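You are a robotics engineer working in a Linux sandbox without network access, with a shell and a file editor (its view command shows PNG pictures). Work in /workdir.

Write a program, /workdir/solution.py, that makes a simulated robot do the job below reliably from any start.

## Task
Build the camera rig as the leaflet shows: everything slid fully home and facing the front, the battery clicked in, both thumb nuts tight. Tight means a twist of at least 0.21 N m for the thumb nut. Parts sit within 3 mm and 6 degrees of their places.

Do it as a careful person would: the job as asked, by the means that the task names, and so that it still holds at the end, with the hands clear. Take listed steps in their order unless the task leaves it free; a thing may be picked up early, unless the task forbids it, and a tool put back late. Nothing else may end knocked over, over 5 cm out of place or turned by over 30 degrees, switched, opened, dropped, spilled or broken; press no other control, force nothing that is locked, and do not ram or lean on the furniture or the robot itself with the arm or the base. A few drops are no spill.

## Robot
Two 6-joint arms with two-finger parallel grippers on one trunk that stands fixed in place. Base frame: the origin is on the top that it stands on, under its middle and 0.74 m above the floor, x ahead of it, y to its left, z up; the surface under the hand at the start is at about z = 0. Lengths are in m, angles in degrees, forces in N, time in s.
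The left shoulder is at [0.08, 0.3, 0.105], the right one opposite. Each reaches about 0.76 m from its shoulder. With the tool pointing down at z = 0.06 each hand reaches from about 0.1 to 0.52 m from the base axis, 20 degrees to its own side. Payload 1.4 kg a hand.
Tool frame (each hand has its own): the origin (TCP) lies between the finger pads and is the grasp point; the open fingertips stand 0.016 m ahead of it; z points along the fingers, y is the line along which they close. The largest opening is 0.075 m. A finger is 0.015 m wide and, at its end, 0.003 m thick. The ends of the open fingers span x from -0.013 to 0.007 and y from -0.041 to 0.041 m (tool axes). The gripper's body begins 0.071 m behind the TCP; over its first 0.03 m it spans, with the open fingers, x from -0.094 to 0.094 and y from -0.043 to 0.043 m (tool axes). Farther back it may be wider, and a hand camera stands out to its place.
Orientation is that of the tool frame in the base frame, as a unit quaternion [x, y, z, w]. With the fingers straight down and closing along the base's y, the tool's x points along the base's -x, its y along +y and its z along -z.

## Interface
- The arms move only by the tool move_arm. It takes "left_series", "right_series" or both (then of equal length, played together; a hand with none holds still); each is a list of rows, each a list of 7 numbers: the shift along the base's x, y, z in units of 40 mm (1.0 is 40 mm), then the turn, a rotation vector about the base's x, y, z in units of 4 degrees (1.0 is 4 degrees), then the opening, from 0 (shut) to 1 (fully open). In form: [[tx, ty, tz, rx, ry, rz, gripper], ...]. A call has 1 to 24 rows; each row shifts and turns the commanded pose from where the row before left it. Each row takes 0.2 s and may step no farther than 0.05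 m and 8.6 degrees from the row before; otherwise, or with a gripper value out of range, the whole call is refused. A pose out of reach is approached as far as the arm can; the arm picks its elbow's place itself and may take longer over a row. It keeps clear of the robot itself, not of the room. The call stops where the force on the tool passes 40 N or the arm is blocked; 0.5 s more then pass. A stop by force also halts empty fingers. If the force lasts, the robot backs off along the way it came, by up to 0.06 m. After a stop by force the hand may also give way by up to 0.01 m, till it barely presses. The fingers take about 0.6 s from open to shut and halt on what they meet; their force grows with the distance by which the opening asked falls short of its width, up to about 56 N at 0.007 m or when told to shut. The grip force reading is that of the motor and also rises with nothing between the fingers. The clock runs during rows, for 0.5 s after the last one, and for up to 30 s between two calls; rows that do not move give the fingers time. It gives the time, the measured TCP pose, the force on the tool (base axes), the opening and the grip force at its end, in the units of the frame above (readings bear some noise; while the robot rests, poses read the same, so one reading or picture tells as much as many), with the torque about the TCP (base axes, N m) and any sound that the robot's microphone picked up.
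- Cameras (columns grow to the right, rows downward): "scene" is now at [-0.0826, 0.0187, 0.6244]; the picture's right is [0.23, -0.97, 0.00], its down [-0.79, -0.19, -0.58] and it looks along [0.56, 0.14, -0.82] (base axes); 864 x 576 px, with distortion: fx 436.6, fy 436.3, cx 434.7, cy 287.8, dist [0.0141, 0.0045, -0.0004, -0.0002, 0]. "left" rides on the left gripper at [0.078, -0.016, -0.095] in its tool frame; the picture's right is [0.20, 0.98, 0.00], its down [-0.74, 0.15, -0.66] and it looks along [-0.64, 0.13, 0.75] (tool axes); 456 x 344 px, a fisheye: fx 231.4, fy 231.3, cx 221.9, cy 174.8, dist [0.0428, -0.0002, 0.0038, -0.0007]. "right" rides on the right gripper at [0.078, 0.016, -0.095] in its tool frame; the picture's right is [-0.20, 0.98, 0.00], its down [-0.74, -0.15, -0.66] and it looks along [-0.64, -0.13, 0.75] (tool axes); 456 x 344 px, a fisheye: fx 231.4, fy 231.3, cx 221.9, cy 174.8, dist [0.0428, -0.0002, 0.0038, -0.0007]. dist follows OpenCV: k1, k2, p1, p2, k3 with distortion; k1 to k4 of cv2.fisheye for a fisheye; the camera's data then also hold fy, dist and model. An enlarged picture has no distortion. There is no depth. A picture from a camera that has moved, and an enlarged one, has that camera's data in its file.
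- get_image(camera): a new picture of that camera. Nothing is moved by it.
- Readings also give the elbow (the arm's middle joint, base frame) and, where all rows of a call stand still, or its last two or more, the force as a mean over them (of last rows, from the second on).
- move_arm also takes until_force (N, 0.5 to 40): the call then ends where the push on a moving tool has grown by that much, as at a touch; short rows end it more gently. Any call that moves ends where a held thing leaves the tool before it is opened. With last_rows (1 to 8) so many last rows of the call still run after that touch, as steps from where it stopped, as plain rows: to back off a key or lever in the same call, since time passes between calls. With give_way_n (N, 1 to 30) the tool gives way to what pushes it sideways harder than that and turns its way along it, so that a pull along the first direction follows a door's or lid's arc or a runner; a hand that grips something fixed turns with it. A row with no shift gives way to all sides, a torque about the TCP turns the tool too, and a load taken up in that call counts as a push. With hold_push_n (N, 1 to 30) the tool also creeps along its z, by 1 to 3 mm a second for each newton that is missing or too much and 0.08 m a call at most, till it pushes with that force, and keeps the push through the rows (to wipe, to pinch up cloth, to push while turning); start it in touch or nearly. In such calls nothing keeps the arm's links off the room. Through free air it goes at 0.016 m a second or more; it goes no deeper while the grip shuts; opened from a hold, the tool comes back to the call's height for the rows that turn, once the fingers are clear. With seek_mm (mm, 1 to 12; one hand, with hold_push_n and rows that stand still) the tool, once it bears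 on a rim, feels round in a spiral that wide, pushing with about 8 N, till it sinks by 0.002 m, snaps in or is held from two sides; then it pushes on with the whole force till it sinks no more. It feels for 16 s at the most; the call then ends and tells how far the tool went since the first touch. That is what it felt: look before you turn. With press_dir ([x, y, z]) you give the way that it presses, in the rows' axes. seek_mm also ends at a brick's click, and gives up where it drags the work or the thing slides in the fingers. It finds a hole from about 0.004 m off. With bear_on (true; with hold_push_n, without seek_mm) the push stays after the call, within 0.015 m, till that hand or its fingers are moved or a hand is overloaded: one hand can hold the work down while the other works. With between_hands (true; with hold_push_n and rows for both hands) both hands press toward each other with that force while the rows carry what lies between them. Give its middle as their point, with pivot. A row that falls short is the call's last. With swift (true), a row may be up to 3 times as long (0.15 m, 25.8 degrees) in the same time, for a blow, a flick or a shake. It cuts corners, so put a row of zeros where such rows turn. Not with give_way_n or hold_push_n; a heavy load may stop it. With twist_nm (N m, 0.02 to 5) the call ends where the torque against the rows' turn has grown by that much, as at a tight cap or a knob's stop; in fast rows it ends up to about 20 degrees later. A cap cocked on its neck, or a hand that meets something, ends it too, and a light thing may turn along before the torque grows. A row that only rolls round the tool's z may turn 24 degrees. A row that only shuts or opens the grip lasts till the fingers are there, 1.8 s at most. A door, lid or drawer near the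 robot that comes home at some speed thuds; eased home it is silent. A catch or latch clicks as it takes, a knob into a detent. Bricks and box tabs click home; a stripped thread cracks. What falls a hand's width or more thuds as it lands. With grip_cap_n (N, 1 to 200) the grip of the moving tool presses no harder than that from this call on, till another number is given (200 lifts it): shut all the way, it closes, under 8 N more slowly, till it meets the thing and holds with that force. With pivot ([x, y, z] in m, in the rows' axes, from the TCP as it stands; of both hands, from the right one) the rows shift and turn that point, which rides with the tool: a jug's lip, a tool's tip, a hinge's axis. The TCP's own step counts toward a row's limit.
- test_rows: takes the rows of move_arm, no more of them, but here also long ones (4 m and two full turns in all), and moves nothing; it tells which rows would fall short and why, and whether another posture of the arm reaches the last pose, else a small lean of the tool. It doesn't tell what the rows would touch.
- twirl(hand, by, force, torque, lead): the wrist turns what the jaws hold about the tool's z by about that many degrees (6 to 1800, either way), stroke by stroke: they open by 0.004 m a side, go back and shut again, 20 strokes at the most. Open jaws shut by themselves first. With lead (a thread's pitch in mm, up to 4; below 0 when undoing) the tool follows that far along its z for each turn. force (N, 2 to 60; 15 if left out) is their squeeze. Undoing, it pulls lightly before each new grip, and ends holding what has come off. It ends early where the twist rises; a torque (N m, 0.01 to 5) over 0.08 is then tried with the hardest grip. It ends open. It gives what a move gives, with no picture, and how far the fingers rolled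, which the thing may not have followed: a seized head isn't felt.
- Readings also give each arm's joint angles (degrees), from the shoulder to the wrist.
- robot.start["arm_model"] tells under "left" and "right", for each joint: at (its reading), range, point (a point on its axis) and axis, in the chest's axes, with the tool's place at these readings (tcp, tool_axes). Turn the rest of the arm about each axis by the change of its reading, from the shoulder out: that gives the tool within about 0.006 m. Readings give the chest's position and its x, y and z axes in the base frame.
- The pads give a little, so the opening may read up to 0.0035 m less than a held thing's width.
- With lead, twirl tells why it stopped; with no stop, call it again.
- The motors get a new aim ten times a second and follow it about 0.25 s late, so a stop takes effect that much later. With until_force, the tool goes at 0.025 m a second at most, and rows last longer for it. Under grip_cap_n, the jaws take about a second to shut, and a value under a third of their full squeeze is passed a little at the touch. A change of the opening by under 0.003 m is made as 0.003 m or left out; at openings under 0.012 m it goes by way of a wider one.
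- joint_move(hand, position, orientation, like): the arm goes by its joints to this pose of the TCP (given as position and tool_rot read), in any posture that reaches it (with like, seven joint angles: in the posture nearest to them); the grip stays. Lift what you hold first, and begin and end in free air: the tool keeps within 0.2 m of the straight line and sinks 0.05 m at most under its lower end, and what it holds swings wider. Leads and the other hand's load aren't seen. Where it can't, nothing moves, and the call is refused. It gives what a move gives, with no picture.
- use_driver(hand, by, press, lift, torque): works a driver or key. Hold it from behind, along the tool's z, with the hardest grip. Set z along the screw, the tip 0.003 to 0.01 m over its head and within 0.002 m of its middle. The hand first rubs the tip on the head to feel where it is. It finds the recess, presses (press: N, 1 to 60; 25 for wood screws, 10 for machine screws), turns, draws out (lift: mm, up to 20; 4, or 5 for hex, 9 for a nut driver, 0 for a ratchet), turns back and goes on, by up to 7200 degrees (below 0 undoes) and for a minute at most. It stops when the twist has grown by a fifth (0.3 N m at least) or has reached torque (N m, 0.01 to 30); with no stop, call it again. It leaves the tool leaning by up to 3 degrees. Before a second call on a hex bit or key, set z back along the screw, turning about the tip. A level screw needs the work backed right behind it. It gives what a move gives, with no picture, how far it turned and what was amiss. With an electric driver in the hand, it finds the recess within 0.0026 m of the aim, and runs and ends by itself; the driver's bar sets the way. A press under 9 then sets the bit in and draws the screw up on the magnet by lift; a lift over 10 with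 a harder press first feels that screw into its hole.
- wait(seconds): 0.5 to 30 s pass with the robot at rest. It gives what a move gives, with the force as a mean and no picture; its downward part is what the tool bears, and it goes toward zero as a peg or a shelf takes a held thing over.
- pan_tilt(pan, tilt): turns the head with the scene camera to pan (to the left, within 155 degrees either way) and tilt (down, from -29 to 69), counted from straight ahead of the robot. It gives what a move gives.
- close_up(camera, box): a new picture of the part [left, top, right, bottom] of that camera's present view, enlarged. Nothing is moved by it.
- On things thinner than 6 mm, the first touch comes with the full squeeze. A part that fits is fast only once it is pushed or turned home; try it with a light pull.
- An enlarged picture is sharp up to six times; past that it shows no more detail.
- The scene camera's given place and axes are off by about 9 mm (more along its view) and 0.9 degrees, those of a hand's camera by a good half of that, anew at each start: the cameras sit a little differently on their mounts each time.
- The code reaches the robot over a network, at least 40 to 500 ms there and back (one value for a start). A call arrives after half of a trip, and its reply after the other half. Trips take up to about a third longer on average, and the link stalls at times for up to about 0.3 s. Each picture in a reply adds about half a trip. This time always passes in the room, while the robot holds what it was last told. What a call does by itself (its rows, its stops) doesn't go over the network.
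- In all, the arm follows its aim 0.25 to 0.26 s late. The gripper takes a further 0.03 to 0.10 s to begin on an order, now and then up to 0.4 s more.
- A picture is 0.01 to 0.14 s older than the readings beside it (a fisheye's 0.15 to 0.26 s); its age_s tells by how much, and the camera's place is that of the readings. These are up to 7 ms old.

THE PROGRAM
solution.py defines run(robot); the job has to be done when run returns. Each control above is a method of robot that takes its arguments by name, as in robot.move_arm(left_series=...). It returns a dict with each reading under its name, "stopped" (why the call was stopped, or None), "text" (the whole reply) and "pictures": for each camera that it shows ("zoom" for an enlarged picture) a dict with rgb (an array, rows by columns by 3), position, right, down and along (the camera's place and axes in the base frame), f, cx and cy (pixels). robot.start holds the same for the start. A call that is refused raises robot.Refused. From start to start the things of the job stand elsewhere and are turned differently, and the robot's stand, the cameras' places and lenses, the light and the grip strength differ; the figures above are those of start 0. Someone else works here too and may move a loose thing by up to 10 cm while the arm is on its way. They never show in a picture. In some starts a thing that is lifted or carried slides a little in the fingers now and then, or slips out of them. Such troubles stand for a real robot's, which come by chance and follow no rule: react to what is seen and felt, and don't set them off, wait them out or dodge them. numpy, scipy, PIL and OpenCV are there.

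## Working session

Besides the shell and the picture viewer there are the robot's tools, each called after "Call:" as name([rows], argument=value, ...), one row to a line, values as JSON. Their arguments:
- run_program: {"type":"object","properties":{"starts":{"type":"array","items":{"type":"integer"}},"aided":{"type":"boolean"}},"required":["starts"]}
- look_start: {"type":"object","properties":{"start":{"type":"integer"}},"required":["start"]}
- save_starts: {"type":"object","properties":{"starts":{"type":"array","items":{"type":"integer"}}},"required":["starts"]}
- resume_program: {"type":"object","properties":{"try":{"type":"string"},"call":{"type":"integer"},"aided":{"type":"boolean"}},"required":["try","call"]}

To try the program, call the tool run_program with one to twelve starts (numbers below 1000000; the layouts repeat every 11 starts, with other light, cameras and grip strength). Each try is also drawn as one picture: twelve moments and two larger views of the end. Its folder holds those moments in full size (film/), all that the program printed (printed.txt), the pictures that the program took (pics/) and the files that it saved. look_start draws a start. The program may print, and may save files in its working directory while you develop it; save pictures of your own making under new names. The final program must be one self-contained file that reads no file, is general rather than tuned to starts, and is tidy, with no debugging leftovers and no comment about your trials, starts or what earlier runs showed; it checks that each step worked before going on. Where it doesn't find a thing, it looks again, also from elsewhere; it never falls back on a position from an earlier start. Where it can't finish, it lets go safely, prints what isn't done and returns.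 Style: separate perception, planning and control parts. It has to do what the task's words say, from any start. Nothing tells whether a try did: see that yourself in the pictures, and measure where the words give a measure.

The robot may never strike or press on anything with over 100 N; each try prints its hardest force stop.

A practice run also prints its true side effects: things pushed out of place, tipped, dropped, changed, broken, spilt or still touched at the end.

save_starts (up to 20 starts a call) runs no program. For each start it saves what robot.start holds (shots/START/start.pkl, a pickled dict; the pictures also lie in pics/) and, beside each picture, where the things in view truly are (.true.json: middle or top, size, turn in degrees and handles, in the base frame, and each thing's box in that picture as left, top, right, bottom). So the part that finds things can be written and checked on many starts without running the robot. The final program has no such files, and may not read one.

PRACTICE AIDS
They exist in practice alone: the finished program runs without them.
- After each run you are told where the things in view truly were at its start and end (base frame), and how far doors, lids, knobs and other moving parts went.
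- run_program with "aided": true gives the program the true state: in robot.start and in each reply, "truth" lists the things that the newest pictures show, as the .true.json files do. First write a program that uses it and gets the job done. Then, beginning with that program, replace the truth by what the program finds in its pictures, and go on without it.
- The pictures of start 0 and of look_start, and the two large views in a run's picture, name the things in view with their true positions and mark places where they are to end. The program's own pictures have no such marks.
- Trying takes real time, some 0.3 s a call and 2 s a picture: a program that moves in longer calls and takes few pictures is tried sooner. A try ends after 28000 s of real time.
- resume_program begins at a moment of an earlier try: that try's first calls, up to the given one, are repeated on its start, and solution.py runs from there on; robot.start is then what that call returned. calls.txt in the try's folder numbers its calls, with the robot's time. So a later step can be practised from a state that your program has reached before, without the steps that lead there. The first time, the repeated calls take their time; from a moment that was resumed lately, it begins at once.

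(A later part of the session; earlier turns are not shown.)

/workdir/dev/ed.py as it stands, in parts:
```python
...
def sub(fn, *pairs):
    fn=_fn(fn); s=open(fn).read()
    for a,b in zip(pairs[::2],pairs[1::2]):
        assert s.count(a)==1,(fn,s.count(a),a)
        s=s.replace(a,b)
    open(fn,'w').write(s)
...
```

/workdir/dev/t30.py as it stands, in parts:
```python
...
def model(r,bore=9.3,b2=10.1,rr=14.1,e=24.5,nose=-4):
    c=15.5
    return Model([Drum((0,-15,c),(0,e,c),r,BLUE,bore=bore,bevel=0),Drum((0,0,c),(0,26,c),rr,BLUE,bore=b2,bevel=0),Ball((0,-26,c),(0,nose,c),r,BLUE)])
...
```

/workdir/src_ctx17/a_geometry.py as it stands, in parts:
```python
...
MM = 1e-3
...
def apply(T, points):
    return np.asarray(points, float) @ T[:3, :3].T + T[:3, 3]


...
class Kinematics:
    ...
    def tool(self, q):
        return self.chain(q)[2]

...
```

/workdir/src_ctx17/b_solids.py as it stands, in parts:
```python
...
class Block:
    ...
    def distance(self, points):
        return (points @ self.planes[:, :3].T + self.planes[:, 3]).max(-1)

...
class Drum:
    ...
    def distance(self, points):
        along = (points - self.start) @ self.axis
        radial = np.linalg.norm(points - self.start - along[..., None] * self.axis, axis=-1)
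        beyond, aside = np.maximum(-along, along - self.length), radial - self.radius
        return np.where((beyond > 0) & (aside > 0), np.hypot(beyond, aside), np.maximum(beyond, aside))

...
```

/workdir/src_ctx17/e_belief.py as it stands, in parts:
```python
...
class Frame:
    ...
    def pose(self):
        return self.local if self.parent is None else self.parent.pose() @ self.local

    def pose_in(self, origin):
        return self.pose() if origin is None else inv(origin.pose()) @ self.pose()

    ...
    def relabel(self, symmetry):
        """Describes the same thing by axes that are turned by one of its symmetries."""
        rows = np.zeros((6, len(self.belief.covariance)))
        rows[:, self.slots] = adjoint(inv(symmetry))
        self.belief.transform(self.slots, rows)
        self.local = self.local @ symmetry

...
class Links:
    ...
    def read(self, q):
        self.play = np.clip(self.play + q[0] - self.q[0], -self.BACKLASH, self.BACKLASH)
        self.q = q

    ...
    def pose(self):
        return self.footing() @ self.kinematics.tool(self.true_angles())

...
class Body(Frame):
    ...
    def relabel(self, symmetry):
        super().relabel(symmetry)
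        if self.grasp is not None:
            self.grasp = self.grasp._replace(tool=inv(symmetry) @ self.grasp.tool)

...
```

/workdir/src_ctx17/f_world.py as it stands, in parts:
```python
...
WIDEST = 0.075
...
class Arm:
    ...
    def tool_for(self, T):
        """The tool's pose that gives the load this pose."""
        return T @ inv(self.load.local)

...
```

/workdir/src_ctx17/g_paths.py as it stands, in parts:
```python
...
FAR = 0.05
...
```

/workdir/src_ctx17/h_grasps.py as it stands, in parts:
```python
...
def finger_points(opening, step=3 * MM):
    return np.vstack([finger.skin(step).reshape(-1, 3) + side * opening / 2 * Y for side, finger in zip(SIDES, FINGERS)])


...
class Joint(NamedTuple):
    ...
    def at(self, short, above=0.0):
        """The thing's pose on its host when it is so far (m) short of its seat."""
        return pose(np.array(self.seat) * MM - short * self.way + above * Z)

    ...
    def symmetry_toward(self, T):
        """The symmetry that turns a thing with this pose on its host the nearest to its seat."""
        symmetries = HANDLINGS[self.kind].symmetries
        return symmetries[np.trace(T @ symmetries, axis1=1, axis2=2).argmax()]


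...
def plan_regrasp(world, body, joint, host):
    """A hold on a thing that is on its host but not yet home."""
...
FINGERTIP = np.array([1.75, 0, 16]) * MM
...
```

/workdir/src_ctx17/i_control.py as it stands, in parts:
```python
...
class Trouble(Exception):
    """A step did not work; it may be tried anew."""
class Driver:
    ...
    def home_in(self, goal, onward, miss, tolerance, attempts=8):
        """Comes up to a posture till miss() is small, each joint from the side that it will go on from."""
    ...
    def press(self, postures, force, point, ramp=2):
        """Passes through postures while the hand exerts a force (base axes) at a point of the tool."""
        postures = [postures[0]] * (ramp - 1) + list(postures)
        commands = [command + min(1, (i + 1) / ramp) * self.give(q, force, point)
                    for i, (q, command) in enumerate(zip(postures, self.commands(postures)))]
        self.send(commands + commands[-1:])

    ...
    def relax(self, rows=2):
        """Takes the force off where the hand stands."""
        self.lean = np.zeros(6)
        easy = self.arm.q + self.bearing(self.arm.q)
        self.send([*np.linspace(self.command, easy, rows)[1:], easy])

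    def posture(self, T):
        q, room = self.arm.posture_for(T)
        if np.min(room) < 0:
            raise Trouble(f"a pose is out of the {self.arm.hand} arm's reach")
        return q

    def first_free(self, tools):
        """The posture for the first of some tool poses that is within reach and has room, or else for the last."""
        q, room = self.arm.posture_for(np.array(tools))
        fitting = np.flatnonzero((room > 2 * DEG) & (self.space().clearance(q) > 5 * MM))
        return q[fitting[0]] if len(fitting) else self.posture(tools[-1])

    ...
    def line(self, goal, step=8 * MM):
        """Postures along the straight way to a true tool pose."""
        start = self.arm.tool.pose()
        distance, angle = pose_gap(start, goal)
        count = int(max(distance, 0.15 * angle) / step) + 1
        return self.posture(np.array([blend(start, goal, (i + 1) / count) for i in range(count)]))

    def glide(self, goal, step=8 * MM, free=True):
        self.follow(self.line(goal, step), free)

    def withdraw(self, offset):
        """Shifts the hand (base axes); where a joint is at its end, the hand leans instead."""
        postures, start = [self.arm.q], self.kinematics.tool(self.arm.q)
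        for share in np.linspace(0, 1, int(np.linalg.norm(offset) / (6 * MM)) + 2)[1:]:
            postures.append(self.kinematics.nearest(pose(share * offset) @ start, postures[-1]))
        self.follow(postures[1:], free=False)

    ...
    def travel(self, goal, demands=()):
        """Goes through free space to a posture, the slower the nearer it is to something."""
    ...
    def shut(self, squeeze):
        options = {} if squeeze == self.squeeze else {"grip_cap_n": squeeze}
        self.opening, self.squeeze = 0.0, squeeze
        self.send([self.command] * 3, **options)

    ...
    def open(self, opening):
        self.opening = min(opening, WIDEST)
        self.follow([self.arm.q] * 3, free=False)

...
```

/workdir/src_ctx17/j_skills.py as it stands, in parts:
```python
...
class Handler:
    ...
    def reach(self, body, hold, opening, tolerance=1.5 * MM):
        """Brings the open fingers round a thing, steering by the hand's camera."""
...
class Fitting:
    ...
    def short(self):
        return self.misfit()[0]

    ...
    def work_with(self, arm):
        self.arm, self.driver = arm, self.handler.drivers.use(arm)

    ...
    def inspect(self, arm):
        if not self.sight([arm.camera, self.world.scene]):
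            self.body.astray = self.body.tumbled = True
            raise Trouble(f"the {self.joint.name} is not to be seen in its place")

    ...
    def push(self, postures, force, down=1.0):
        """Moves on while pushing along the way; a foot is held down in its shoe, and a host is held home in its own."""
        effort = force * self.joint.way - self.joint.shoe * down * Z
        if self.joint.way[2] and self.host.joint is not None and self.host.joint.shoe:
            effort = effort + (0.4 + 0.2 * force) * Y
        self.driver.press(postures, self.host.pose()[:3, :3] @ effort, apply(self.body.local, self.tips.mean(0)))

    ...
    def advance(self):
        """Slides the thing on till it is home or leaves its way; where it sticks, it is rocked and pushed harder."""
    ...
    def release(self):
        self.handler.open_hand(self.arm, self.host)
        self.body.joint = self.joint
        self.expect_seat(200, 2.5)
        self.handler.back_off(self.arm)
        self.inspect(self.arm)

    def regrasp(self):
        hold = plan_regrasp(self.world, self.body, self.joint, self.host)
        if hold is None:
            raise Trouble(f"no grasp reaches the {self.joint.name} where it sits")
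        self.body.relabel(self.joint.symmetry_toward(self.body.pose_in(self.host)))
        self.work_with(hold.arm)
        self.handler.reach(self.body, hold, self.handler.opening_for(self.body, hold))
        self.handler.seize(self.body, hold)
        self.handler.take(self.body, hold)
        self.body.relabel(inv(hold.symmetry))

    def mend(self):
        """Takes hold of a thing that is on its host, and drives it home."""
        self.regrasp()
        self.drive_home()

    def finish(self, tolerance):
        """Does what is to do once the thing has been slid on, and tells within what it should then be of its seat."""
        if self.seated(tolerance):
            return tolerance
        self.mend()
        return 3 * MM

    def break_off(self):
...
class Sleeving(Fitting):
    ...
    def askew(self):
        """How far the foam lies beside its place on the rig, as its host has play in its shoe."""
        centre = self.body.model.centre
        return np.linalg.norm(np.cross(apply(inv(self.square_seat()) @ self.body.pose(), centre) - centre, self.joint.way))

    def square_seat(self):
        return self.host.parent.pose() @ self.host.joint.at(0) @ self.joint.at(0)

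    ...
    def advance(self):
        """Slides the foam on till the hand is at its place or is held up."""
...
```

```bash
cd /workdir; python3 - <<'E'
exec(open('dev/ed.py').read())
sub('j_skills','''    def regrasp(self):
        hold = plan_regrasp(self.world, self.body, self.joint, self.host)
        if hold is None:
            raise Trouble(f"no grasp reaches the {self.joint.name} where it sits")
        self.body.relabel(self.joint.symmetry_toward(self.body.pose_in(self.host)))
        self.work_with(hold.arm)
        self.handler.reach(''','''    def choose_hold(self):
        """A hold on the thing where it sits, with the arm that is to work."""
        hold = plan_regrasp(self.world, self.body, self.joint, self.host)
        if hold is None:
            raise Trouble(f"no grasp reaches the {self.joint.name} where it sits")
        self.body.relabel(self.joint.symmetry_toward(self.body.pose_in(self.host)))
        self.work_with(hold.arm)
        return hold

    def regrasp(self):
        hold = self.choose_hold()
        self.handler.reach(''')
sub('j_skills','''    def mend(self):
        """Takes a firm hold, which the host inside now allows, turns both to the front and pushes the foam home."""
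        self.regrasp()
        self.advance()
        seat = self.square_seat()
        goal, onward = self.driver.posture(self.arm.tool_for(np.array([seat @ pose(k * MM * self.joint.way) for k in (0, 1)])))
        if self.askew() > 1.5 * MM:
            self.driver.home_in(goal, onward, self.askew, 0.8 * MM, 3)
        self.push([goal + k * (onward - goal) for k in (0, 1, 2, 2)], self.joint.forces[1])
        self.driver.relax()
        self.release()
''','''    def straighten(self):
        """Takes a firm hold, which the host inside now allows, and turns both to the front."""
        self.regrasp()
        self.advance()
        seat = self.square_seat()
        goal, onward = self.driver.posture(self.arm.tool_for(np.array([seat @ pose(k * MM * self.joint.way) for k in (0, 1)])))
        if self.askew() > 1.5 * MM:
            self.driver.home_in(goal, onward, self.askew, 0.8 * MM, 3)
        self.push([goal + k * (onward - goal) for k in (0, 1, 2, 2)], self.joint.forces[1])
        self.driver.relax()
        self.release()

    def shove(self):
        """Pushes the foam home by its end with the shut fingers, which cannot drag it back as they leave."""
        def aim(short):
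            return self.host.pose() @ self.joint.at(length + short) @ hold.tool()

        hold, way = self.choose_hold(), self.joint.way
        driver, fingers, onward = self.driver, apply(hold.tool(), finger_points(0.0)), self.host.pose()[:3, :3] @ way
        length = next(back for back in np.arange(0, FAR, 0.5 * MM) if self.body.model.distance(fingers - back * way).min() > 0)
        driver.travel(driver.first_free([aim(self.short() + gap) for gap in (0.02, 0.014, 0.008)]))
        self.inspect(self.arm)
        if self.short() < MM:
            return
        driver.shut(20)
        driver.glide(aim(self.short() + 4 * MM), 4 * MM)
        driver.press(driver.line(aim(-MM), 2.5 * MM), self.joint.forces[0] * onward, FINGERTIP)
        driver.withdraw(-0.02 * onward)
        driver.open(WIDEST)
        self.inspect(self.arm)

    def mend(self):
        if self.askew() > 2 * MM:
            self.straighten()
        if self.short() > 1.5 * MM:
            self.shove()
''')
E
grep -n "^FAR\|FAR =" src/*.py; sed -n 80,86p src/c_models.py; sed -n '/^class Drum/,/^class /p' src/b_solids.py | grep -A10 "def distance"
for s in 168 172 174 176 177; do echo "== $s"; grep -E "TROUBLE|=====|plan_leg" runs/086_start$s/log.txt | cut -c1-130 | awk '/TROUBLE/{print p2; print p1; print} {p2=p1; p1=$0}'; done
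```

```text
src/g_paths.py:8:FAR = 0.05
        plates=plates, easel=easel,
        filled_holder=holder + [box(25, 2.1, (5, 49), ORANGE), box(13, 2.1, (49, 63), ORANGE, 0.7)],
        windshield=[Drum((0, -15, 15.5), (0, 24.5, 15.5), 15.7, BLUE, bore=9.3, bevel=0),
                    Drum((0, 0, 15.5), (0, 26, 15.5), 14.3, BLUE, bore=10.1, bevel=0), Ball((0, -26, 15.5), (0, -4, 15.5), 15.7, BLUE),
                    Drum((0, -26.05, 15.5), (0, -25, 15.5), 1, (10, 15, 25), bevel=0)],
        filter=[box(25, 2.1, (0, 44), ORANGE), box(13, 2.1, (44, 58), ORANGE, 0.7)],
        battery=[box(17, 8, (0, 28.6), DARK, 0.7), box(17, 8, (28.6, 43), GREEN, 1.2)],
    def distance(self, points):
        along = (points - self.start) @ self.axis
        radial = np.linalg.norm(points - self.start - along[..., None] * self.axis, axis=-1)
        beyond, aside = np.maximum(-along, along - self.length), radial - self.radius
        return np.where((beyond > 0) & (aside > 0), np.hypot(beyond, aside), np.maximum(beyond, aside))

    def edges(self, step):
        for radius, outward in ((self.radius, 1), (self.bore, -1)):
            if radius > 0:
                normals, tangents = self.ring(max(10, int(2 * math.pi * radius / step)))
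                yield self.start + radius * normals, tangents, outward * normals, -self.axis
== 168
138 ===== battery cpu 50 20:03:52
138   plan_leg battery l(0, 0, 37.5)30deg cost 0.4 seat
181 TROUBLE the left arm was stopped: stopped in row 7 (left hand): the force on the tool passed its limit at 40 N (the readings a
242 ===== left grip cpu 59 20:07:28
242   plan_leg NONE
242 TROUBLE no grasp takes the grip to its seat
836 ===== light cpu 96 20:37:07
836   plan_leg light l(0, 0, 30)40deg cost 1.9 seat
875 TROUBLE the light sticks on its way
875 TROUBLE the light sticks on its way
875 ===== light cpu 100 20:38:26
925 TROUBLE the light sticks on its way
== 172
58 ===== camera cpu 34 20:00:31
71   plan_leg camera l(-38, 16, 60)50deg cost 7.1 put [ 0.27 -0.  ]
83 TROUBLE the left arm has met something
== 174
116 ===== battery cpu 43 20:03:17
116   plan_leg battery l(0, 0, 37.5)20deg cost 0.2 seat
156 TROUBLE the left arm was stopped: stopped in row 8 (left hand): the force on the tool passed its limit at 40 N (the readings a
723 ===== microphone cpu 83 20:34:38
723   plan_leg microphone l(0, -31, 34)60deg cost 3.7 seat
737 TROUBLE the fingers do not get to the microphone
737 ===== microphone cpu 84 20:34:51
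738   plan_leg microphone l(0, -31, 34)60deg cost 5.3 seat
748 TROUBLE the fingers do not get to the microphone
== 176
156 ===== battery cpu 47 20:02:53
156   plan_leg battery l(0, 0, 37.5)30deg cost 0.4 seat
198 TROUBLE the left arm was stopped: stopped in row 7 (left hand): the force on the tool passed its limit at 40 N (the readings a
203 ===== hood cpu 52 20:04:32
203   plan_leg hood l(0, 0, 12)60deg cost 4.2 seat
251 TROUBLE the left arm was stopped: stopped in row 17 (left hand): the arm was blocked; the commanded pose is now the measured o
449   plan_leg bar l(0, 11, 7.5)0deg cost 4.5 put [0.22 0.23]
475   plan_leg bar r(0, 11, 7.5)40deg cost 1.9 seat
490 TROUBLE the bar has slipped
1026 ===== microphone cpu 116 20:43:22
1026   plan_leg microphone l(0, 6.4, 34)0deg cost 2.9 put [0.32 0.33]
1038 TROUBLE the microphone has slipped
1038 ===== microphone cpu 118 20:43:36
1061   plan_leg microphone r(0, -17, 34)S46deg cost 11.0 put [0.27 0.3 ]
1078 TROUBLE the microphone has moved too far in the fingers
1078 TROUBLE the microphone has moved too far in the fingers
1078 ===== microphone cpu 139 20:44:51
1091 TROUBLE the microphone does not stand as it was put down
== 177
480 ===== left nut cpu 87 20:17:09
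480   plan_leg nut l(0, 0, 11)25deg cost 0.9 seat
489 TROUBLE the nut has slipped
489 ===== left nut cpu 90 20:17:30
493   plan_leg nut l(0, 0, 11)24deg cost 1.0 seat
498 TROUBLE the nut is not where it was
```

```bash
cd /workdir; sed -i 's/for back in np.arange(0, FAR, 0.5 \* MM) if self.body/for back in np.arange(0, 0.1, 0.5 * MM) if self.body/' src/j_skills.py; awk '$1>=852 && $1<=960' runs/086_start168/log.txt | grep -v "see . \(stand\|bar\)" | cut -c1-170
```

```text
853      see l light 1.06 633mm [-0.1 0.2 0.3 0.1 0.3 -0.3] 
853   check_load [0.9 0.0 -0.5 0.0 0.1 -0.3]
856      see l light 1.07 632mm [0.2 -0.2 -0.0 0.3 -0.0 -0.8] 
856   check_load [0.8 0.1 -0.4 -0.3 0.3 -0.7]
857      see l light 1.09 638mm [0.5 0.1 -0.1 0.4 -0.2 -0.1] 
858      see l light 0.98 627mm [0.0 0.0 0.1 0.7 -0.1 -0.3] 
859      see s light 1.08 245mm [0.4 0.6 -0.1 -0.7 0.2 0.6] 
861      see l light 1.07 391mm [-0.0 7.1 0.8 10.9 -0.4 0.1] WIDE
862      see s light 0.79 157mm [-0.3 1.2 0.6 0.6 -0.2 0.0] 
862   approach [[1.3, -16.8, 7.5]] doubt [0.3 0.4 0.4 0.5 0.3 0.3]
863   home_in 0.70
865   slide_to     short 11.7 beside 2.4 turn 1.0 [ 2. -6. -2.]
865   goes_in 0 True [[-0.7, -11.2, 2.3]] [ 2. -6. -2.] w 57.5
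866   slide_to     short 9.5 beside 2.6 turn 1.4 [ 2. -9. -2.]
867   wiggle 2.5 short 8.6 beside 3.1 turn 1.3 [-2.  0.  3.] w 57.5
868   slide_to     short 8.5 beside 2.7 turn 1.7 [ 2. -8. -2.]
869   wiggle 3.5 short 7.5 beside 3.4 turn 1.3 [-2. -1.  4.] w 57.5
870   slide_to     short 8.7 beside 2.8 turn 1.5 [ 0. -7.  0.]
871   wiggle 4 short 7.5 beside 3.5 turn 1.1 [ 0. -6. -1.] w 57.5
873   advance short 9.5 beside 2.7 turn 1.2
874      see l light 1.07 649mm [-0.0 -7.7 0.4 -11.4 0.2 -0.4] WIDE
875      see s light 1.07 442mm [-0.2 -0.4 0.1 -0.9 0.0 0.7] 
875 TROUBLE the light sticks on its way
875 ===== light cpu 100 20:38:26
879      see l light 1.03 652mm [0.1 -0.0 -0.1 0.1 -0.0 -0.2] 
881      see l light 0.96 640mm [-0.1 -0.2 -0.0 0.5 -0.0 -0.2] 
883      see l light 1.07 652mm [0.0 -0.1 -0.0 0.3 0.0 -0.4] 
883      see s light 1.07 253mm [0.6 1.0 -0.2 -0.2 0.0 0.5] 
883   check_load [0.8 0.1 -0.4 -0.4 0.3 -0.6]
884      see l light 1.09 623mm [0.3 0.1 -0.0 0.2 -0.1 -0.1] 
885      see l light 1.00 661mm [-0.1 -0.3 0.1 0.5 -0.2 -0.1] 
886      see s light 1.09 253mm [-0.1 0.1 0.1 -0.2 0.0 0.2] 
888      see l light 1.06 391mm [-0.0 7.1 0.9 11.1 -0.3 -0.0] WIDE
889      see s light 0.78 172mm [-0.5 0.5 0.9 0.5 -0.2 -0.3] 
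889   approach [[1.2, -17.3, 8.6]] doubt [0.3 0.4 0.4 0.5 0.3 0.3]
893   home_in 1.29
895   slide_to     short 12.8 beside 2.9 turn 1.1 [ 3. -6. -2.]
895   goes_in 0 True [[-1.5, -12.2, 2.5]] [ 3. -6. -2.] w 57.5
896   slide_to     short 10.5 beside 3.1 turn 1.3 [ 1. -8. -1.]
897   wiggle 2.5 short 9.2 beside 3.5 turn 0.9 [-1. -3.  1.] w 57.5
898   slide_to     short 9.2 beside 2.8 turn 1.6 [ 2. -9. -0.]
899   wiggle 3.5 short 8.2 beside 3.5 turn 1.3 [-2. -2.  4.] w 57.5
900   slide_to     short 9.2 beside 3.0 turn 1.6 [ 1. -8.  0.]
901   wiggle 4 short 7.8 beside 3.5 turn 1.3 [ 2. -9. -1.] w 57.5
903   advance short 10.6 beside 3.1 turn 1.2
904      see l light 0.91 790mm [0.1 -3.2 1.5 -0.9 -0.5 -0.3] 
905      see s light 0.81 461mm [0.2 0.5 0.0 0.4 -0.1 0.3] 
906   slide_to     short 12.3 beside 3.7 turn 1.6 [ 0. -8.  1.]
907   wiggle 2.5 short 11.5 beside 4.0 turn 1.5 [ 2. -7. -3.] w 57.5
908   slide_to     short 12.1 beside 3.9 turn 1.7 [-1. -5.  3.]
909   wiggle 3.5 short 10.7 beside 4.3 turn 1.4 [ 0. -6. -1.] w 57.5
910   slide_to     short 11.8 beside 4.0 turn 1.8 [ 1. -8.  1.]
911   wiggle 4 short 10.7 beside 4.4 turn 1.4 [-1. -2.  4.] w 57.5
913   advance short 12.8 beside 3.9 turn 1.4
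914      see l light 0.96 764mm [0.0 -1.0 0.0 -1.7 -0.3 -0.3] 
915      see s light 0.84 447mm [-0.2 -0.3 0.2 -0.5 0.1 -0.0] 
916   slide_to     short 13.4 beside 3.9 turn 2.0 [-3. -0.  6.]
917   wiggle 2.5 short 12.6 beside 4.4 turn 1.6 [ 0. -6. -1.] w 57.5
918   slide_to     short 12.7 beside 3.8 turn 2.0 [-1. -5.  3.]
919   wiggle 3.5 short 11.9 beside 4.7 turn 1.4 [-4.  1.  5.] w 57.5
920   slide_to     short 12.8 beside 3.7 turn 1.9 [ 1. -8.  1.]
921   wiggle 4 short 11.8 beside 4.6 turn 1.4 [-2. -2.  4.] w 57.5
923   advance short 13.8 beside 3.6 turn 1.7
924      see l light 1.02 632mm [-0.0 -3.2 -1.6 -9.4 0.2 -0.2] WIDE
925      see s light 1.06 407mm [0.0 -0.4 -0.2 -0.8 -0.2 0.8] 
925 TROUBLE the light sticks on its way
925 ===== light cpu 105 20:40:52
929      see l light 1.08 761mm [0.1 -1.2 -1.9 9.5 0.1 0.2] WIDE
930      see s light 1.15 498mm [0.3 0.5 -0.3 0.5 0.1 0.5] 
930   sight light True short 18.3 beside 0.2 turn 1.4
934      see l light 1.09 607mm [-0.5 1.0 -0.1 0.4 0.1 0.2] 
936      see l light 1.11 517mm [-0.1 0.5 -0.2 1.3 0.3 -0.6] 
937   reach [0.8 1.2 -0.3 -0.3 0.2 -0.3]
938   regrasp short 18.2 beside 1.0 turn 0.9 w 57.5
939   slide_to     short 5.3 beside 0.7 turn 0.6 [ 1. -4.  0.]
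940   slide_to     short 0.8 beside 0.5 turn 0.2 [ 2. -7. -0.]
942   advance short 0.6 beside 0.2 turn 0.3
943      see l light 1.26 473mm [0.1 2.0 -0.2 2.0 -0.2 -0.3] 
946      see l light 1.11 538mm [-0.1 -1.2 0.1 -0.7 0.1 -0.7] 
947      see s light 1.03 516mm [-0.4 -0.7 0.2 -1.3 0.1 1.0] 
947   sight light True short 0.3 beside 0.5 turn 0.6
947 SAVED light
947 ===== microphone cpu 107 20:41:22
947   plan_leg microphone l(0, 6.4, 34)0deg cost 2.9 put [0.2  0.13]
950      see l microphone 1.10 397mm [-0.4 1.2 -1.0 0.1 0.1 0.2] 
950      see l windshield 1.19 198mm [-0.2 0.8 0.7 0.0 -0.0 -1.0] 
950      see l holder 0.90 299mm [-0.6 -0.2 0.7 -0.2 0.0 -0.0] 
950   overlook True
952      see l microphone 1.04 383mm [0.8 0.1 -0.1 0.2 -0.0 0.2] 
954      see l microphone 1.03 376mm [0.9 -0.2 -0.2 0.1 0.0 0.1] 
955   reach [-0.5 -0.0 0.3 0.1 -0.2 0.3]
956   seize 25.8/27 57.7
958      see l microphone 1.04 353mm [0.2 1.1 0.4 1.8 0.2 0.7] 
958   check_load [-0.4 -0.1 1.2 -0.1 -1.8 0.6]
```

```bash
cd /workdir; awk '$1>=222 && $1<=275' runs/086_start176/log.txt | grep -v "see . \(stand\|bar\)" | cut -c1-190; echo; awk '$1>=70 && $1<=100' runs/086_start172/log.txt | cut -c1-170
```

```text
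222      see l camera 1.06 183mm [0.2 0.2 -0.1 0.1 -0.1 -0.2] 
222      see l hood 0.71 930mm [0.8 0.6 -0.2 -0.0 -0.5 -0.1] 
223      see s camera 1.12 1286mm [-0.1 0.2 -0.0 0.1 -0.0 -0.4] 
223      see s hood 0.85 227mm [-0.9 1.2 4.0 -0.2 0.4 -1.1] WIDE
225      see l camera 1.04 211mm [-0.2 1.8 -0.3 -0.0 -0.3 -0.8] 
225      see l hood 0.76 925mm [0.2 -0.2 0.2 -0.7 0.5 0.6] 
226      see s camera 1.16 1290mm [-0.1 0.2 -0.1 0.0 -0.1 -0.5] 
226      see s hood 0.71 231mm [-0.0 -0.0 -0.0 -0.2 0.1 -0.5] 
226   approach [[-1.8, -26.2, -5.6]] doubt [0.3 0.3 0.3 0.2 0.2 0.3]
234   home_in 5.28
236      see l camera 0.97 311mm [0.8 2.1 0.2 -0.3 -0.4 0.2] 
236      see l hood 0.78 939mm [-0.2 -0.2 0.2 -0.5 0.4 -0.0] 
237      see s camera 1.14 1206mm [0.7 1.3 0.5 -0.6 0.1 0.2] 
237      see s hood 0.78 237mm [0.0 -0.2 -0.0 -0.1 0.0 -0.2] 
237   goes_in 0 False [[-3.3, -23.4, -13.0]] [ -2. -22.   3.] w 55.1
246   home_in 4.26
247   goes_in 1 True [[-1.7, -11.0, 3.0]] [ 0. -5. -3.] w 55.1
248   slide_to     short 7.8 beside 2.6 turn 1.1 [  0. -15.   2.]
249   wiggle 3 short 5.4 beside 4.6 turn 0.7 [-2. -1. -2.] w 55.1
250   slide_to     short 4.9 beside 3.6 turn 1.6 [ -0. -14.   2.]
251 TROUBLE the left arm was stopped: stopped in row 17 (left hand): the arm was blocked; the commanded pose is now the measured one
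251    SEND from [-29.0, -4.0, 131.0, -16.0, -26.0, 16.0] to [-29.0, -6.0, 131.0, -25.0, -26.0, 15.0] 17 at [-27.0, -5.0, 134.0, -11.0, -24.0, 14.0] [-0.7  0.  -1.1]
251 ===== hood cpu 59 20:06:54
255      see l camera 1.04 736mm [-2.5 0.8 1.4 0.4 0.3 -1.3] 
255      see l hood 1.07 521mm [1.4 0.6 -4.0 1.3 -1.5 -2.4] WIDE
256      see s camera 1.07 938mm [-0.2 -0.7 -0.1 0.0 0.1 -0.6] 
256      see s hood 1.11 472mm [1.3 0.0 -1.0 0.4 -0.1 1.1] 
256   sight hood True short 1.5 beside 1.8 turn 3.0
258      see l hood 1.21 833mm [3.8 -1.5 0.0 -0.1 0.2 0.8] 
260      see l hood 1.18 954mm [-1.3 -0.7 -0.3 -0.3 -0.0 0.2] 
261   reach [0.3 1.0 -0.2 -0.2 0.1 -0.1]
262   regrasp short 2.0 beside 1.3 turn 3.3 w 55.5
263   slide_to     short 1.2 beside 1.4 turn 1.0 [  1. -11.   2.]
264   wiggle 3 short 0.9 beside 2.2 turn 1.7 [-1. -2. -2.] w 55.5
266   advance short 1.9 beside 1.1 turn 1.7
267      see l camera 1.01 386mm [-0.1 0.0 -0.5 0.1 -0.0 0.1] 
267      see l hood 1.17 798mm [-0.4 0.9 0.1 -0.5 0.3 -1.1] 
270      see l camera 1.15 441mm [0.5 0.7 -0.2 0.1 -0.2 -0.1] 
270      see l hood 1.10 775mm [-0.3 -0.8 -1.2 -0.0 0.5 -1.0] 
271      see s camera 1.11 1026mm [-0.6 -0.1 -0.0 -0.1 0.1 -1.1] 
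271      see s hood 1.07 493mm [0.3 0.3 -0.2 0.6 -0.4 -0.3] 
271   sight hood True short 1.1 beside 0.6 turn 1.7
271 SAVED hood
271 ===== left grip cpu 60 20:07:42
271   plan_leg grip l(0, 0, 48)40deg cost 1.1 seat
274      see l grip 1.00 349mm [-0.8 -1.3 -2.4 0.1 0.0 -0.3] 
274   overlook True

71      see l windshield 1.08 359mm [-1.0 3.1 2.4 0.0 0.1 -0.1] 
71   bear_out windshield ok
71      see l nut 1.11 186mm [-1.2 -1.1 -2.2 0.4 0.6 -1.7] 
71      see l stand 0.98 2642mm [-1.4 -1.2 0.6 -0.1 0.1 0.4] 
71      see l filter 0.71 218mm [-0.3 0.3 -0.4 0.0 -0.0 -0.0] 
71      see l holder 0.69 541mm [-0.1 0.0 0.0 0.0 0.1 0.1] 
71      see l light 0.91 333mm [2.5 1.9 -0.1 0.0 -0.1 3.7] WIDE
71      see l microphone 0.93 427mm [0.1 -0.3 -0.2 -0.2 0.0 -2.5] WIDE
71   plan_leg camera l(-38, 16, 60)50deg cost 7.1 put [ 0.27 -0.  ]
74      see l camera 1.18 740mm [-1.4 -1.6 0.3 0.0 0.2 -0.0] 
74      see l battery 1.11 289mm [-0.5 -0.4 0.3 -0.5 0.7 -0.0] 
74      see l grip 1.00 338mm [0.8 0.3 -0.3 0.0 -0.1 -0.5] 
74      see l hood 1.11 269mm [0.0 -0.4 -0.6 -0.1 0.2 0.0] 
74   overlook True
76      see l camera 1.18 856mm [1.1 3.6 2.0 -0.0 0.2 -0.1] 
78      see l camera 1.08 735mm [-3.4 -0.1 1.0 -0.1 0.3 0.1] 
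83 TROUBLE the left arm has met something
83 ===== camera cpu 38 20:01:28
84   plan_leg camera l(0, -15, 39.5)56deg cost 3.3 seat
87      see l hood 1.16 158mm [-0.1 1.8 -1.0 0.3 0.0 -0.3] 
88   trials l camera [ g0.37 f0.33 e-66] [ g0.36 f1.16 e95] [ g0.36 f0.66 e2] [ g0.36 f0.66 e2]
88   accept camera  cert 16 [0.65 0.29 0.04]
88   overlook True
90      see l camera 1.10 750mm [-0.4 -1.1 -0.3 0.0 -0.0 0.3] 
92      see l camera 1.14 609mm [0.0 0.8 -0.0 0.3 0.2 -0.1] 
93   reach [0.2 0.3 -0.4 0.1 -0.0 -0.5]
94   seize 42.8/44.2 55.7
96      see l camera 1.12 586mm [-0.3 0.1 -0.6 -0.3 0.4 -0.3] 
96   check_load [-0.1 0.0 -0.3 -0.0 -0.4 -0.6]
98      see l camera 1.17 592mm [0.2 -0.2 -0.1 -0.1 -0.2 -0.2] 
98   check_load [-0.2 0.0 -0.3 -0.2 -0.4 -0.5]
99      see l stand 0.89 2111mm [-2.4 1.2 1.5 0.0 0.3 0.2] 
99      see l camera 1.05 601mm [0.3 0.2 -0.3 -0.0 -0.1 0.0] 
100      see l stand 0.97 910mm [-0.4 0.2 -0.2 -0.0 -0.0 0.1] 
100      see l camera 1.20 499mm [0.0 -0.0 -0.0 -0.1 -0.1 -0.1] 
```

```bash
cd /workdir; sed -n '/^class Sighting/,$p' src/f_world.py; python3 dev/sh.py '086_start168' 450 858 861 874
```

```text
class Sighting:
    """How well a frame's models fit one picture, and what that tells of its pose.

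    The leeway is a further doubt in the frame's pose, or in that of another frame which carries it.
    """

    def __init__(self, world, view, camera, frame, pieces, leeway=0.0, carrier=None):
        self.camera, self.seen, self.leeway, self.carrier = camera, frame.pose_in(camera), leeway, carrier
        covariance, eye, loose = world.belief.covariance.copy(), camera.pose(), (carrier or frame).slots
        covariance[loose, loose] += leeway
        corners = np.vstack([apply(local, model.corners) for model, local in pieces])
        centre, radius = corners.mean(0), np.linalg.norm(np.ptp(corners, axis=0)) / 2
        self.floor = scatter(spread_of(0.3, 0.3 * MM / radius / DEG), pose(centre))
        slopes = frame.slopes(camera)
        prior = slopes @ covariance @ slopes.T + self.floor
        follow = covariance @ slopes.T @ np.linalg.inv(prior)
        stray = 2.5 * math.sqrt(np.trace(prior[:3, :3]))
        others = [(other.pose(), other.slopes(None) @ follow, parts)
                  for other, parts in world.in_line(camera, frame, apply(frame.pose(), centre), radius + stray)]
        eye_follows = camera.slopes(None) @ follow

        def place(x):
            moved = eye @ twist_pose(eye_follows @ x)
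            own = moved @ self.seen @ twist_pose(x)
            poses = [own @ local for _, local in pieces]
            for T, follows, parts in others:
                T = T @ twist_pose(follows @ x)
                poses += [T @ local for _, local in parts]
            return [moved], poses

        models = [model for model, _ in pieces + [part for *_, parts in others for part in parts]]
        fit = Fit([view], models, range(len(pieces)), place, prior).run(searches=1 + (stray > 3 * MM) + (stray > 0.02))
        self.fit, self.score, self.length = fit, fit.score, sum(fit.length.values())
        self.shown = self.length > min(0.03, 1.5 * radius)
        self.good = self.shown and self.score > 0.5
        self.evidence = (self.score - 0.65) * self.length / (6 * MM)
        sharpness = np.linalg.inv(fit.covariance)
        self.information, self.pull = sharpness - fit.prior, sharpness @ fit.x

    def beats(self, other):
        """Whether this fit, which had more leeway, is clearly the better one."""
        return self.good and self.score > max(0.7, other.score + 0.06 + 0.008 / self.length) and self.length > 0.6 * other.length

    def pose(self):
        """Where the first model lies by this fit."""
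        return self.fit.place(self.fit.x)[1][0]

    def believe(self, frame):
        loose = (self.carrier or frame).slots
        frame.belief.covariance[loose, loose] += self.leeway
        blur = np.linalg.inv(np.eye(6) + self.information @ self.floor)
        frame.belief.update(frame, self.camera, self.seen, blur @ self.information, blur @ self.pull)


class World:
    """Everything on the table."""

    def __init__(self, robot):
        self.robot, self.belief, self.setbacks = robot, Belief(), 0
        self.arms = [Arm(self.belief, hand, robot.start) for hand in HANDS]
        self.bodies = [Body(self.belief, kind, NOWHERE, np.zeros(6)) for kind in INVENTORY]
        self.on_table, self.mistakes, self.failed_grasps = [arm.kinematics.base[:2] for arm in self.arms], [], []
        wide = View(robot.start["pictures"]["scene"], "scene")
        self.neck = Frame(self.belief, None, wide.given, spread_of(0.3, 0.04))
        self.scene = Camera(self.belief, "scene", self.neck, np.eye(4), spread_of(np.array([6, 6, 12]), 0.7), wide)
        self.plates = Body(self.belief, "plates", np.eye(4), spread_of(0.3, 0.03))

    @property
    def wall(self):
        """A plane just behind the easel, past which no arm goes."""
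        easel = self.the("easel")
        T = easel.pose() if easel.was_seen() else flat_pose(0.8, 0, -math.pi / 2)
        return np.append(-T[:3, 1], T[:3, 1] @ T[:3, 3] + 0.2)

    def the(self, kind):
        return next(body for body in self.bodies if body.kind == kind)

    def known(self):
        return [body for body in self.bodies if not body.astray]

    def missing(self):
        return [body for body in self.bodies if body.astray]

    def lose(self, body):
        """Marks a thing as missed, and forgets a place that was never borne out; the filter and its holder go together."""
        pair = self.the("filter"), self.the("holder")
        together = body in pair and not pair[0].tumbled and np.linalg.norm(pair[0].centre() - pair[1].centre()) < 0.04
        mistaken = (pair[1] if together else body).found_from is not None
        for missed in pair if together else [body]:
            missed.astray, missed.found_from = True, None
            if mistaken:
                self.mistakes.append((missed.kind, missed.centre()))
                missed.place(None, NOWHERE, np.zeros(6))

    def read(self, reply):
        for arm in self.arms:
            arm.read(reply)

    def loose(self):
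        return [body for body in self.known() if body.kind in HANDLINGS and body.parent is None]

    def other(self, arm):
        return next(other for other in self.arms if other is not arm)

    def things(self, without=()):
        return [(POLE, np.eye(4))] + [(body.model, body.pose()) for body in self.bodies if body not in without]

    def obstacles(self, arm, without=()):
        """Models and poses of all that an arm has to keep off."""
        other = self.other(arm)
        return self.things([arm.load, *without]) + [(model, other.tool.pose() @ local) for model, local in other.pieces(BERTH)]

    def obstacles_when_parked(self, arm, without):
        """The same once the other arm is folded away."""
        other = self.other(arm)
        model, local = other.link_piece(other.folded(), BERTH + 0.01)
        return self.things(without) + [(model, other.true_tool(other.folded()) @ local)]

    def family(self, body):
        """A thing and all that it is fitted on, from the stand up."""
        return (self.family(body.parent) if body.parent in self.bodies else []) + [body]

    def in_view(self, camera):
        """The frames, with their pieces, that a camera may show."""
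        groups = [(body, body.pieces()) for body in self.known()]
        groups += [(self.plates, [(POLE, np.eye(4))])] * (camera is not self.scene)
        return groups + [(arm.tool, arm.fingers() if camera is arm.camera else arm.pieces()) for arm in self.arms]

    def screens(self, camera, without=None):
        """Models and poses of all that may hide something from a camera."""
        return [(model, frame.pose() @ local) for frame, pieces in self.in_view(camera) if frame is not without
                for model, local in pieces]

    def in_line(self, camera, frame, centre, radius):
        """The frames, with their pieces, that a camera sees before or behind a ball."""
        eye = camera.pose()[:3, 3]

        def cone(point, size):
            return unit(point - eye), math.asin(min(1.0, size / np.linalg.norm(point - eye)))

        axis, angle = cone(centre, radius)
        for other, pieces in self.in_view(camera):
            cones = [cone(apply(other.pose() @ local, model.centre), model.radius) for model, local in pieces]
            near = [piece for piece, (way, width) in zip(pieces, cones)
                    if width > 1.5 or math.acos(np.clip(way @ axis, -1, 1)) < angle + width]
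            if near and other is not frame:
                yield other, near

    def turn_head(self, pan, tilt):
        self.read(self.robot.pan_tilt(pan=float(np.clip(pan, -150, 150)), tilt=float(np.clip(tilt, -25, 68))))
        self.scene.wide = self.picture(self.scene)
        self.neck.place(None, self.scene.wide.given, spread_of(0.3, 0.04))
        return self.scene.wide

    def face(self, point):
        way = point - self.scene.pose()[:3, 3]
        return self.turn_head(math.atan2(point[1], point[0]) / DEG, math.atan2(-way[2], math.hypot(*way[:2])) / DEG)

    def picture(self, camera, centre=None, radius=None):
        """A new picture: the full one, or a ball enlarged."""
        if camera is self.scene and centre is not None and not camera.sees(centre, 70):
            self.face(centre)
        window = None if centre is None else camera.window(centre, radius)
        if window is None:
            return View(self.robot.get_image(camera=camera.name)["pictures"][camera.name], camera.name)
        return View(self.robot.close_up(camera=camera.name, box=window)["pictures"]["zoom"], camera.name)

    def best_sighting(self, view, camera, body):
        """Fits a thing to a picture; where it does not fit well, it may have moved a little.

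        A hand's own camera tells how its load lies in the fingers; other cameras tell where that hand is.
        """
        best = Sighting(self, view, camera, body, body.pieces())
        hand = next((arm.tool for arm in self.arms if body.parent is arm.tool and camera is not arm.camera), None)
        play = body.play() if hand is None else np.diag(spread_of(1.5, 0.3) ** 2)
        for factor, enough in ((1.0, 1.0 if body.grasp is None else 1.2), (6.0, 0.75)):
            if best.shown and best.score < enough:
                wider = Sighting(self, view, camera, body, body.pieces(), factor * play, hand)
                best = wider if wider.beats(best) else best
        return best

    def observe(self, view, camera, body):
        sighting = self.best_sighting(view, camera, body)
        if sighting.good:
            sighting.believe(body)
        return sighting

    def look(self, camera, bodies, centre=None, radius=None):
        """Takes one picture and refines these bodies by it, one after the other."""
        view = self.picture(camera, centre, radius)
        return {body: self.observe(view, camera, body) for body in bodies}

    def picture_of(self, camera, body):
        stray = 2.5 * math.sqrt(np.linalg.eigvalsh(body.doubt(camera)[:3, :3])[-1])
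        return self.picture(camera, body.centre(), body.model.radius + stray + 8 * MM)

    def look_at(self, camera, body):
        return self.observe(self.picture_of(camera, body), camera, body)

    def look_at_load(self, arm):
        """Looks how a load lies in the fingers, and tells whether it was seen. It may have swung round between the pads."""
        def evidence(angle):
            body.local = pads @ turn(Y, angle * DEG) @ inv(pads) @ local
            sightings = [Sighting(self, view, camera, body, body.pieces(), 2 * body.play()) for camera, view in views]
            return sum(sighting.evidence for sighting in sightings if sighting.shown) + 4 * (angle == 0)

        body, local, pads = arm.load, arm.load.local, pose(arm.load.grasp.pinch.contact())
        view = self.picture_of(arm.camera, body)
        sighting = self.best_sighting(view, arm.camera, body)
        if sighting.good and sighting.score > 1.0:
            sighting.believe(body)
            return True
        middle = apply(arm.tool.pose(), pads[:3, 3])
        radius = np.linalg.norm(body.centre() - middle) + body.model.radius + 0.015
        views = [(camera, self.picture(camera, middle, radius)) for camera in (arm.camera, self.scene)]
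        angle = max(range(-100, 101, 20), key=evidence)
        if evidence(angle) < 2:
            body.local = local
            return False
        if angle:
            body.loosen(spread_of([4, 0.3, 4], [1, 10, 1]), inv(body.local) @ pads)
        return any([self.observe(view, camera, body).good for camera, view in views])

    def find_mount(self, arm):
        """Learns where a hand's camera sits from the open fingers that it shows."""
        view = self.picture(arm.camera, apply(arm.tool.pose(), [-0.005, 0, 0]), 0.058)
        sighting = Sighting(self, view, arm.camera, arm.tool, arm.fingers())
        if sighting.good:
            sighting.believe(arm.tool)
        return sighting.good
```

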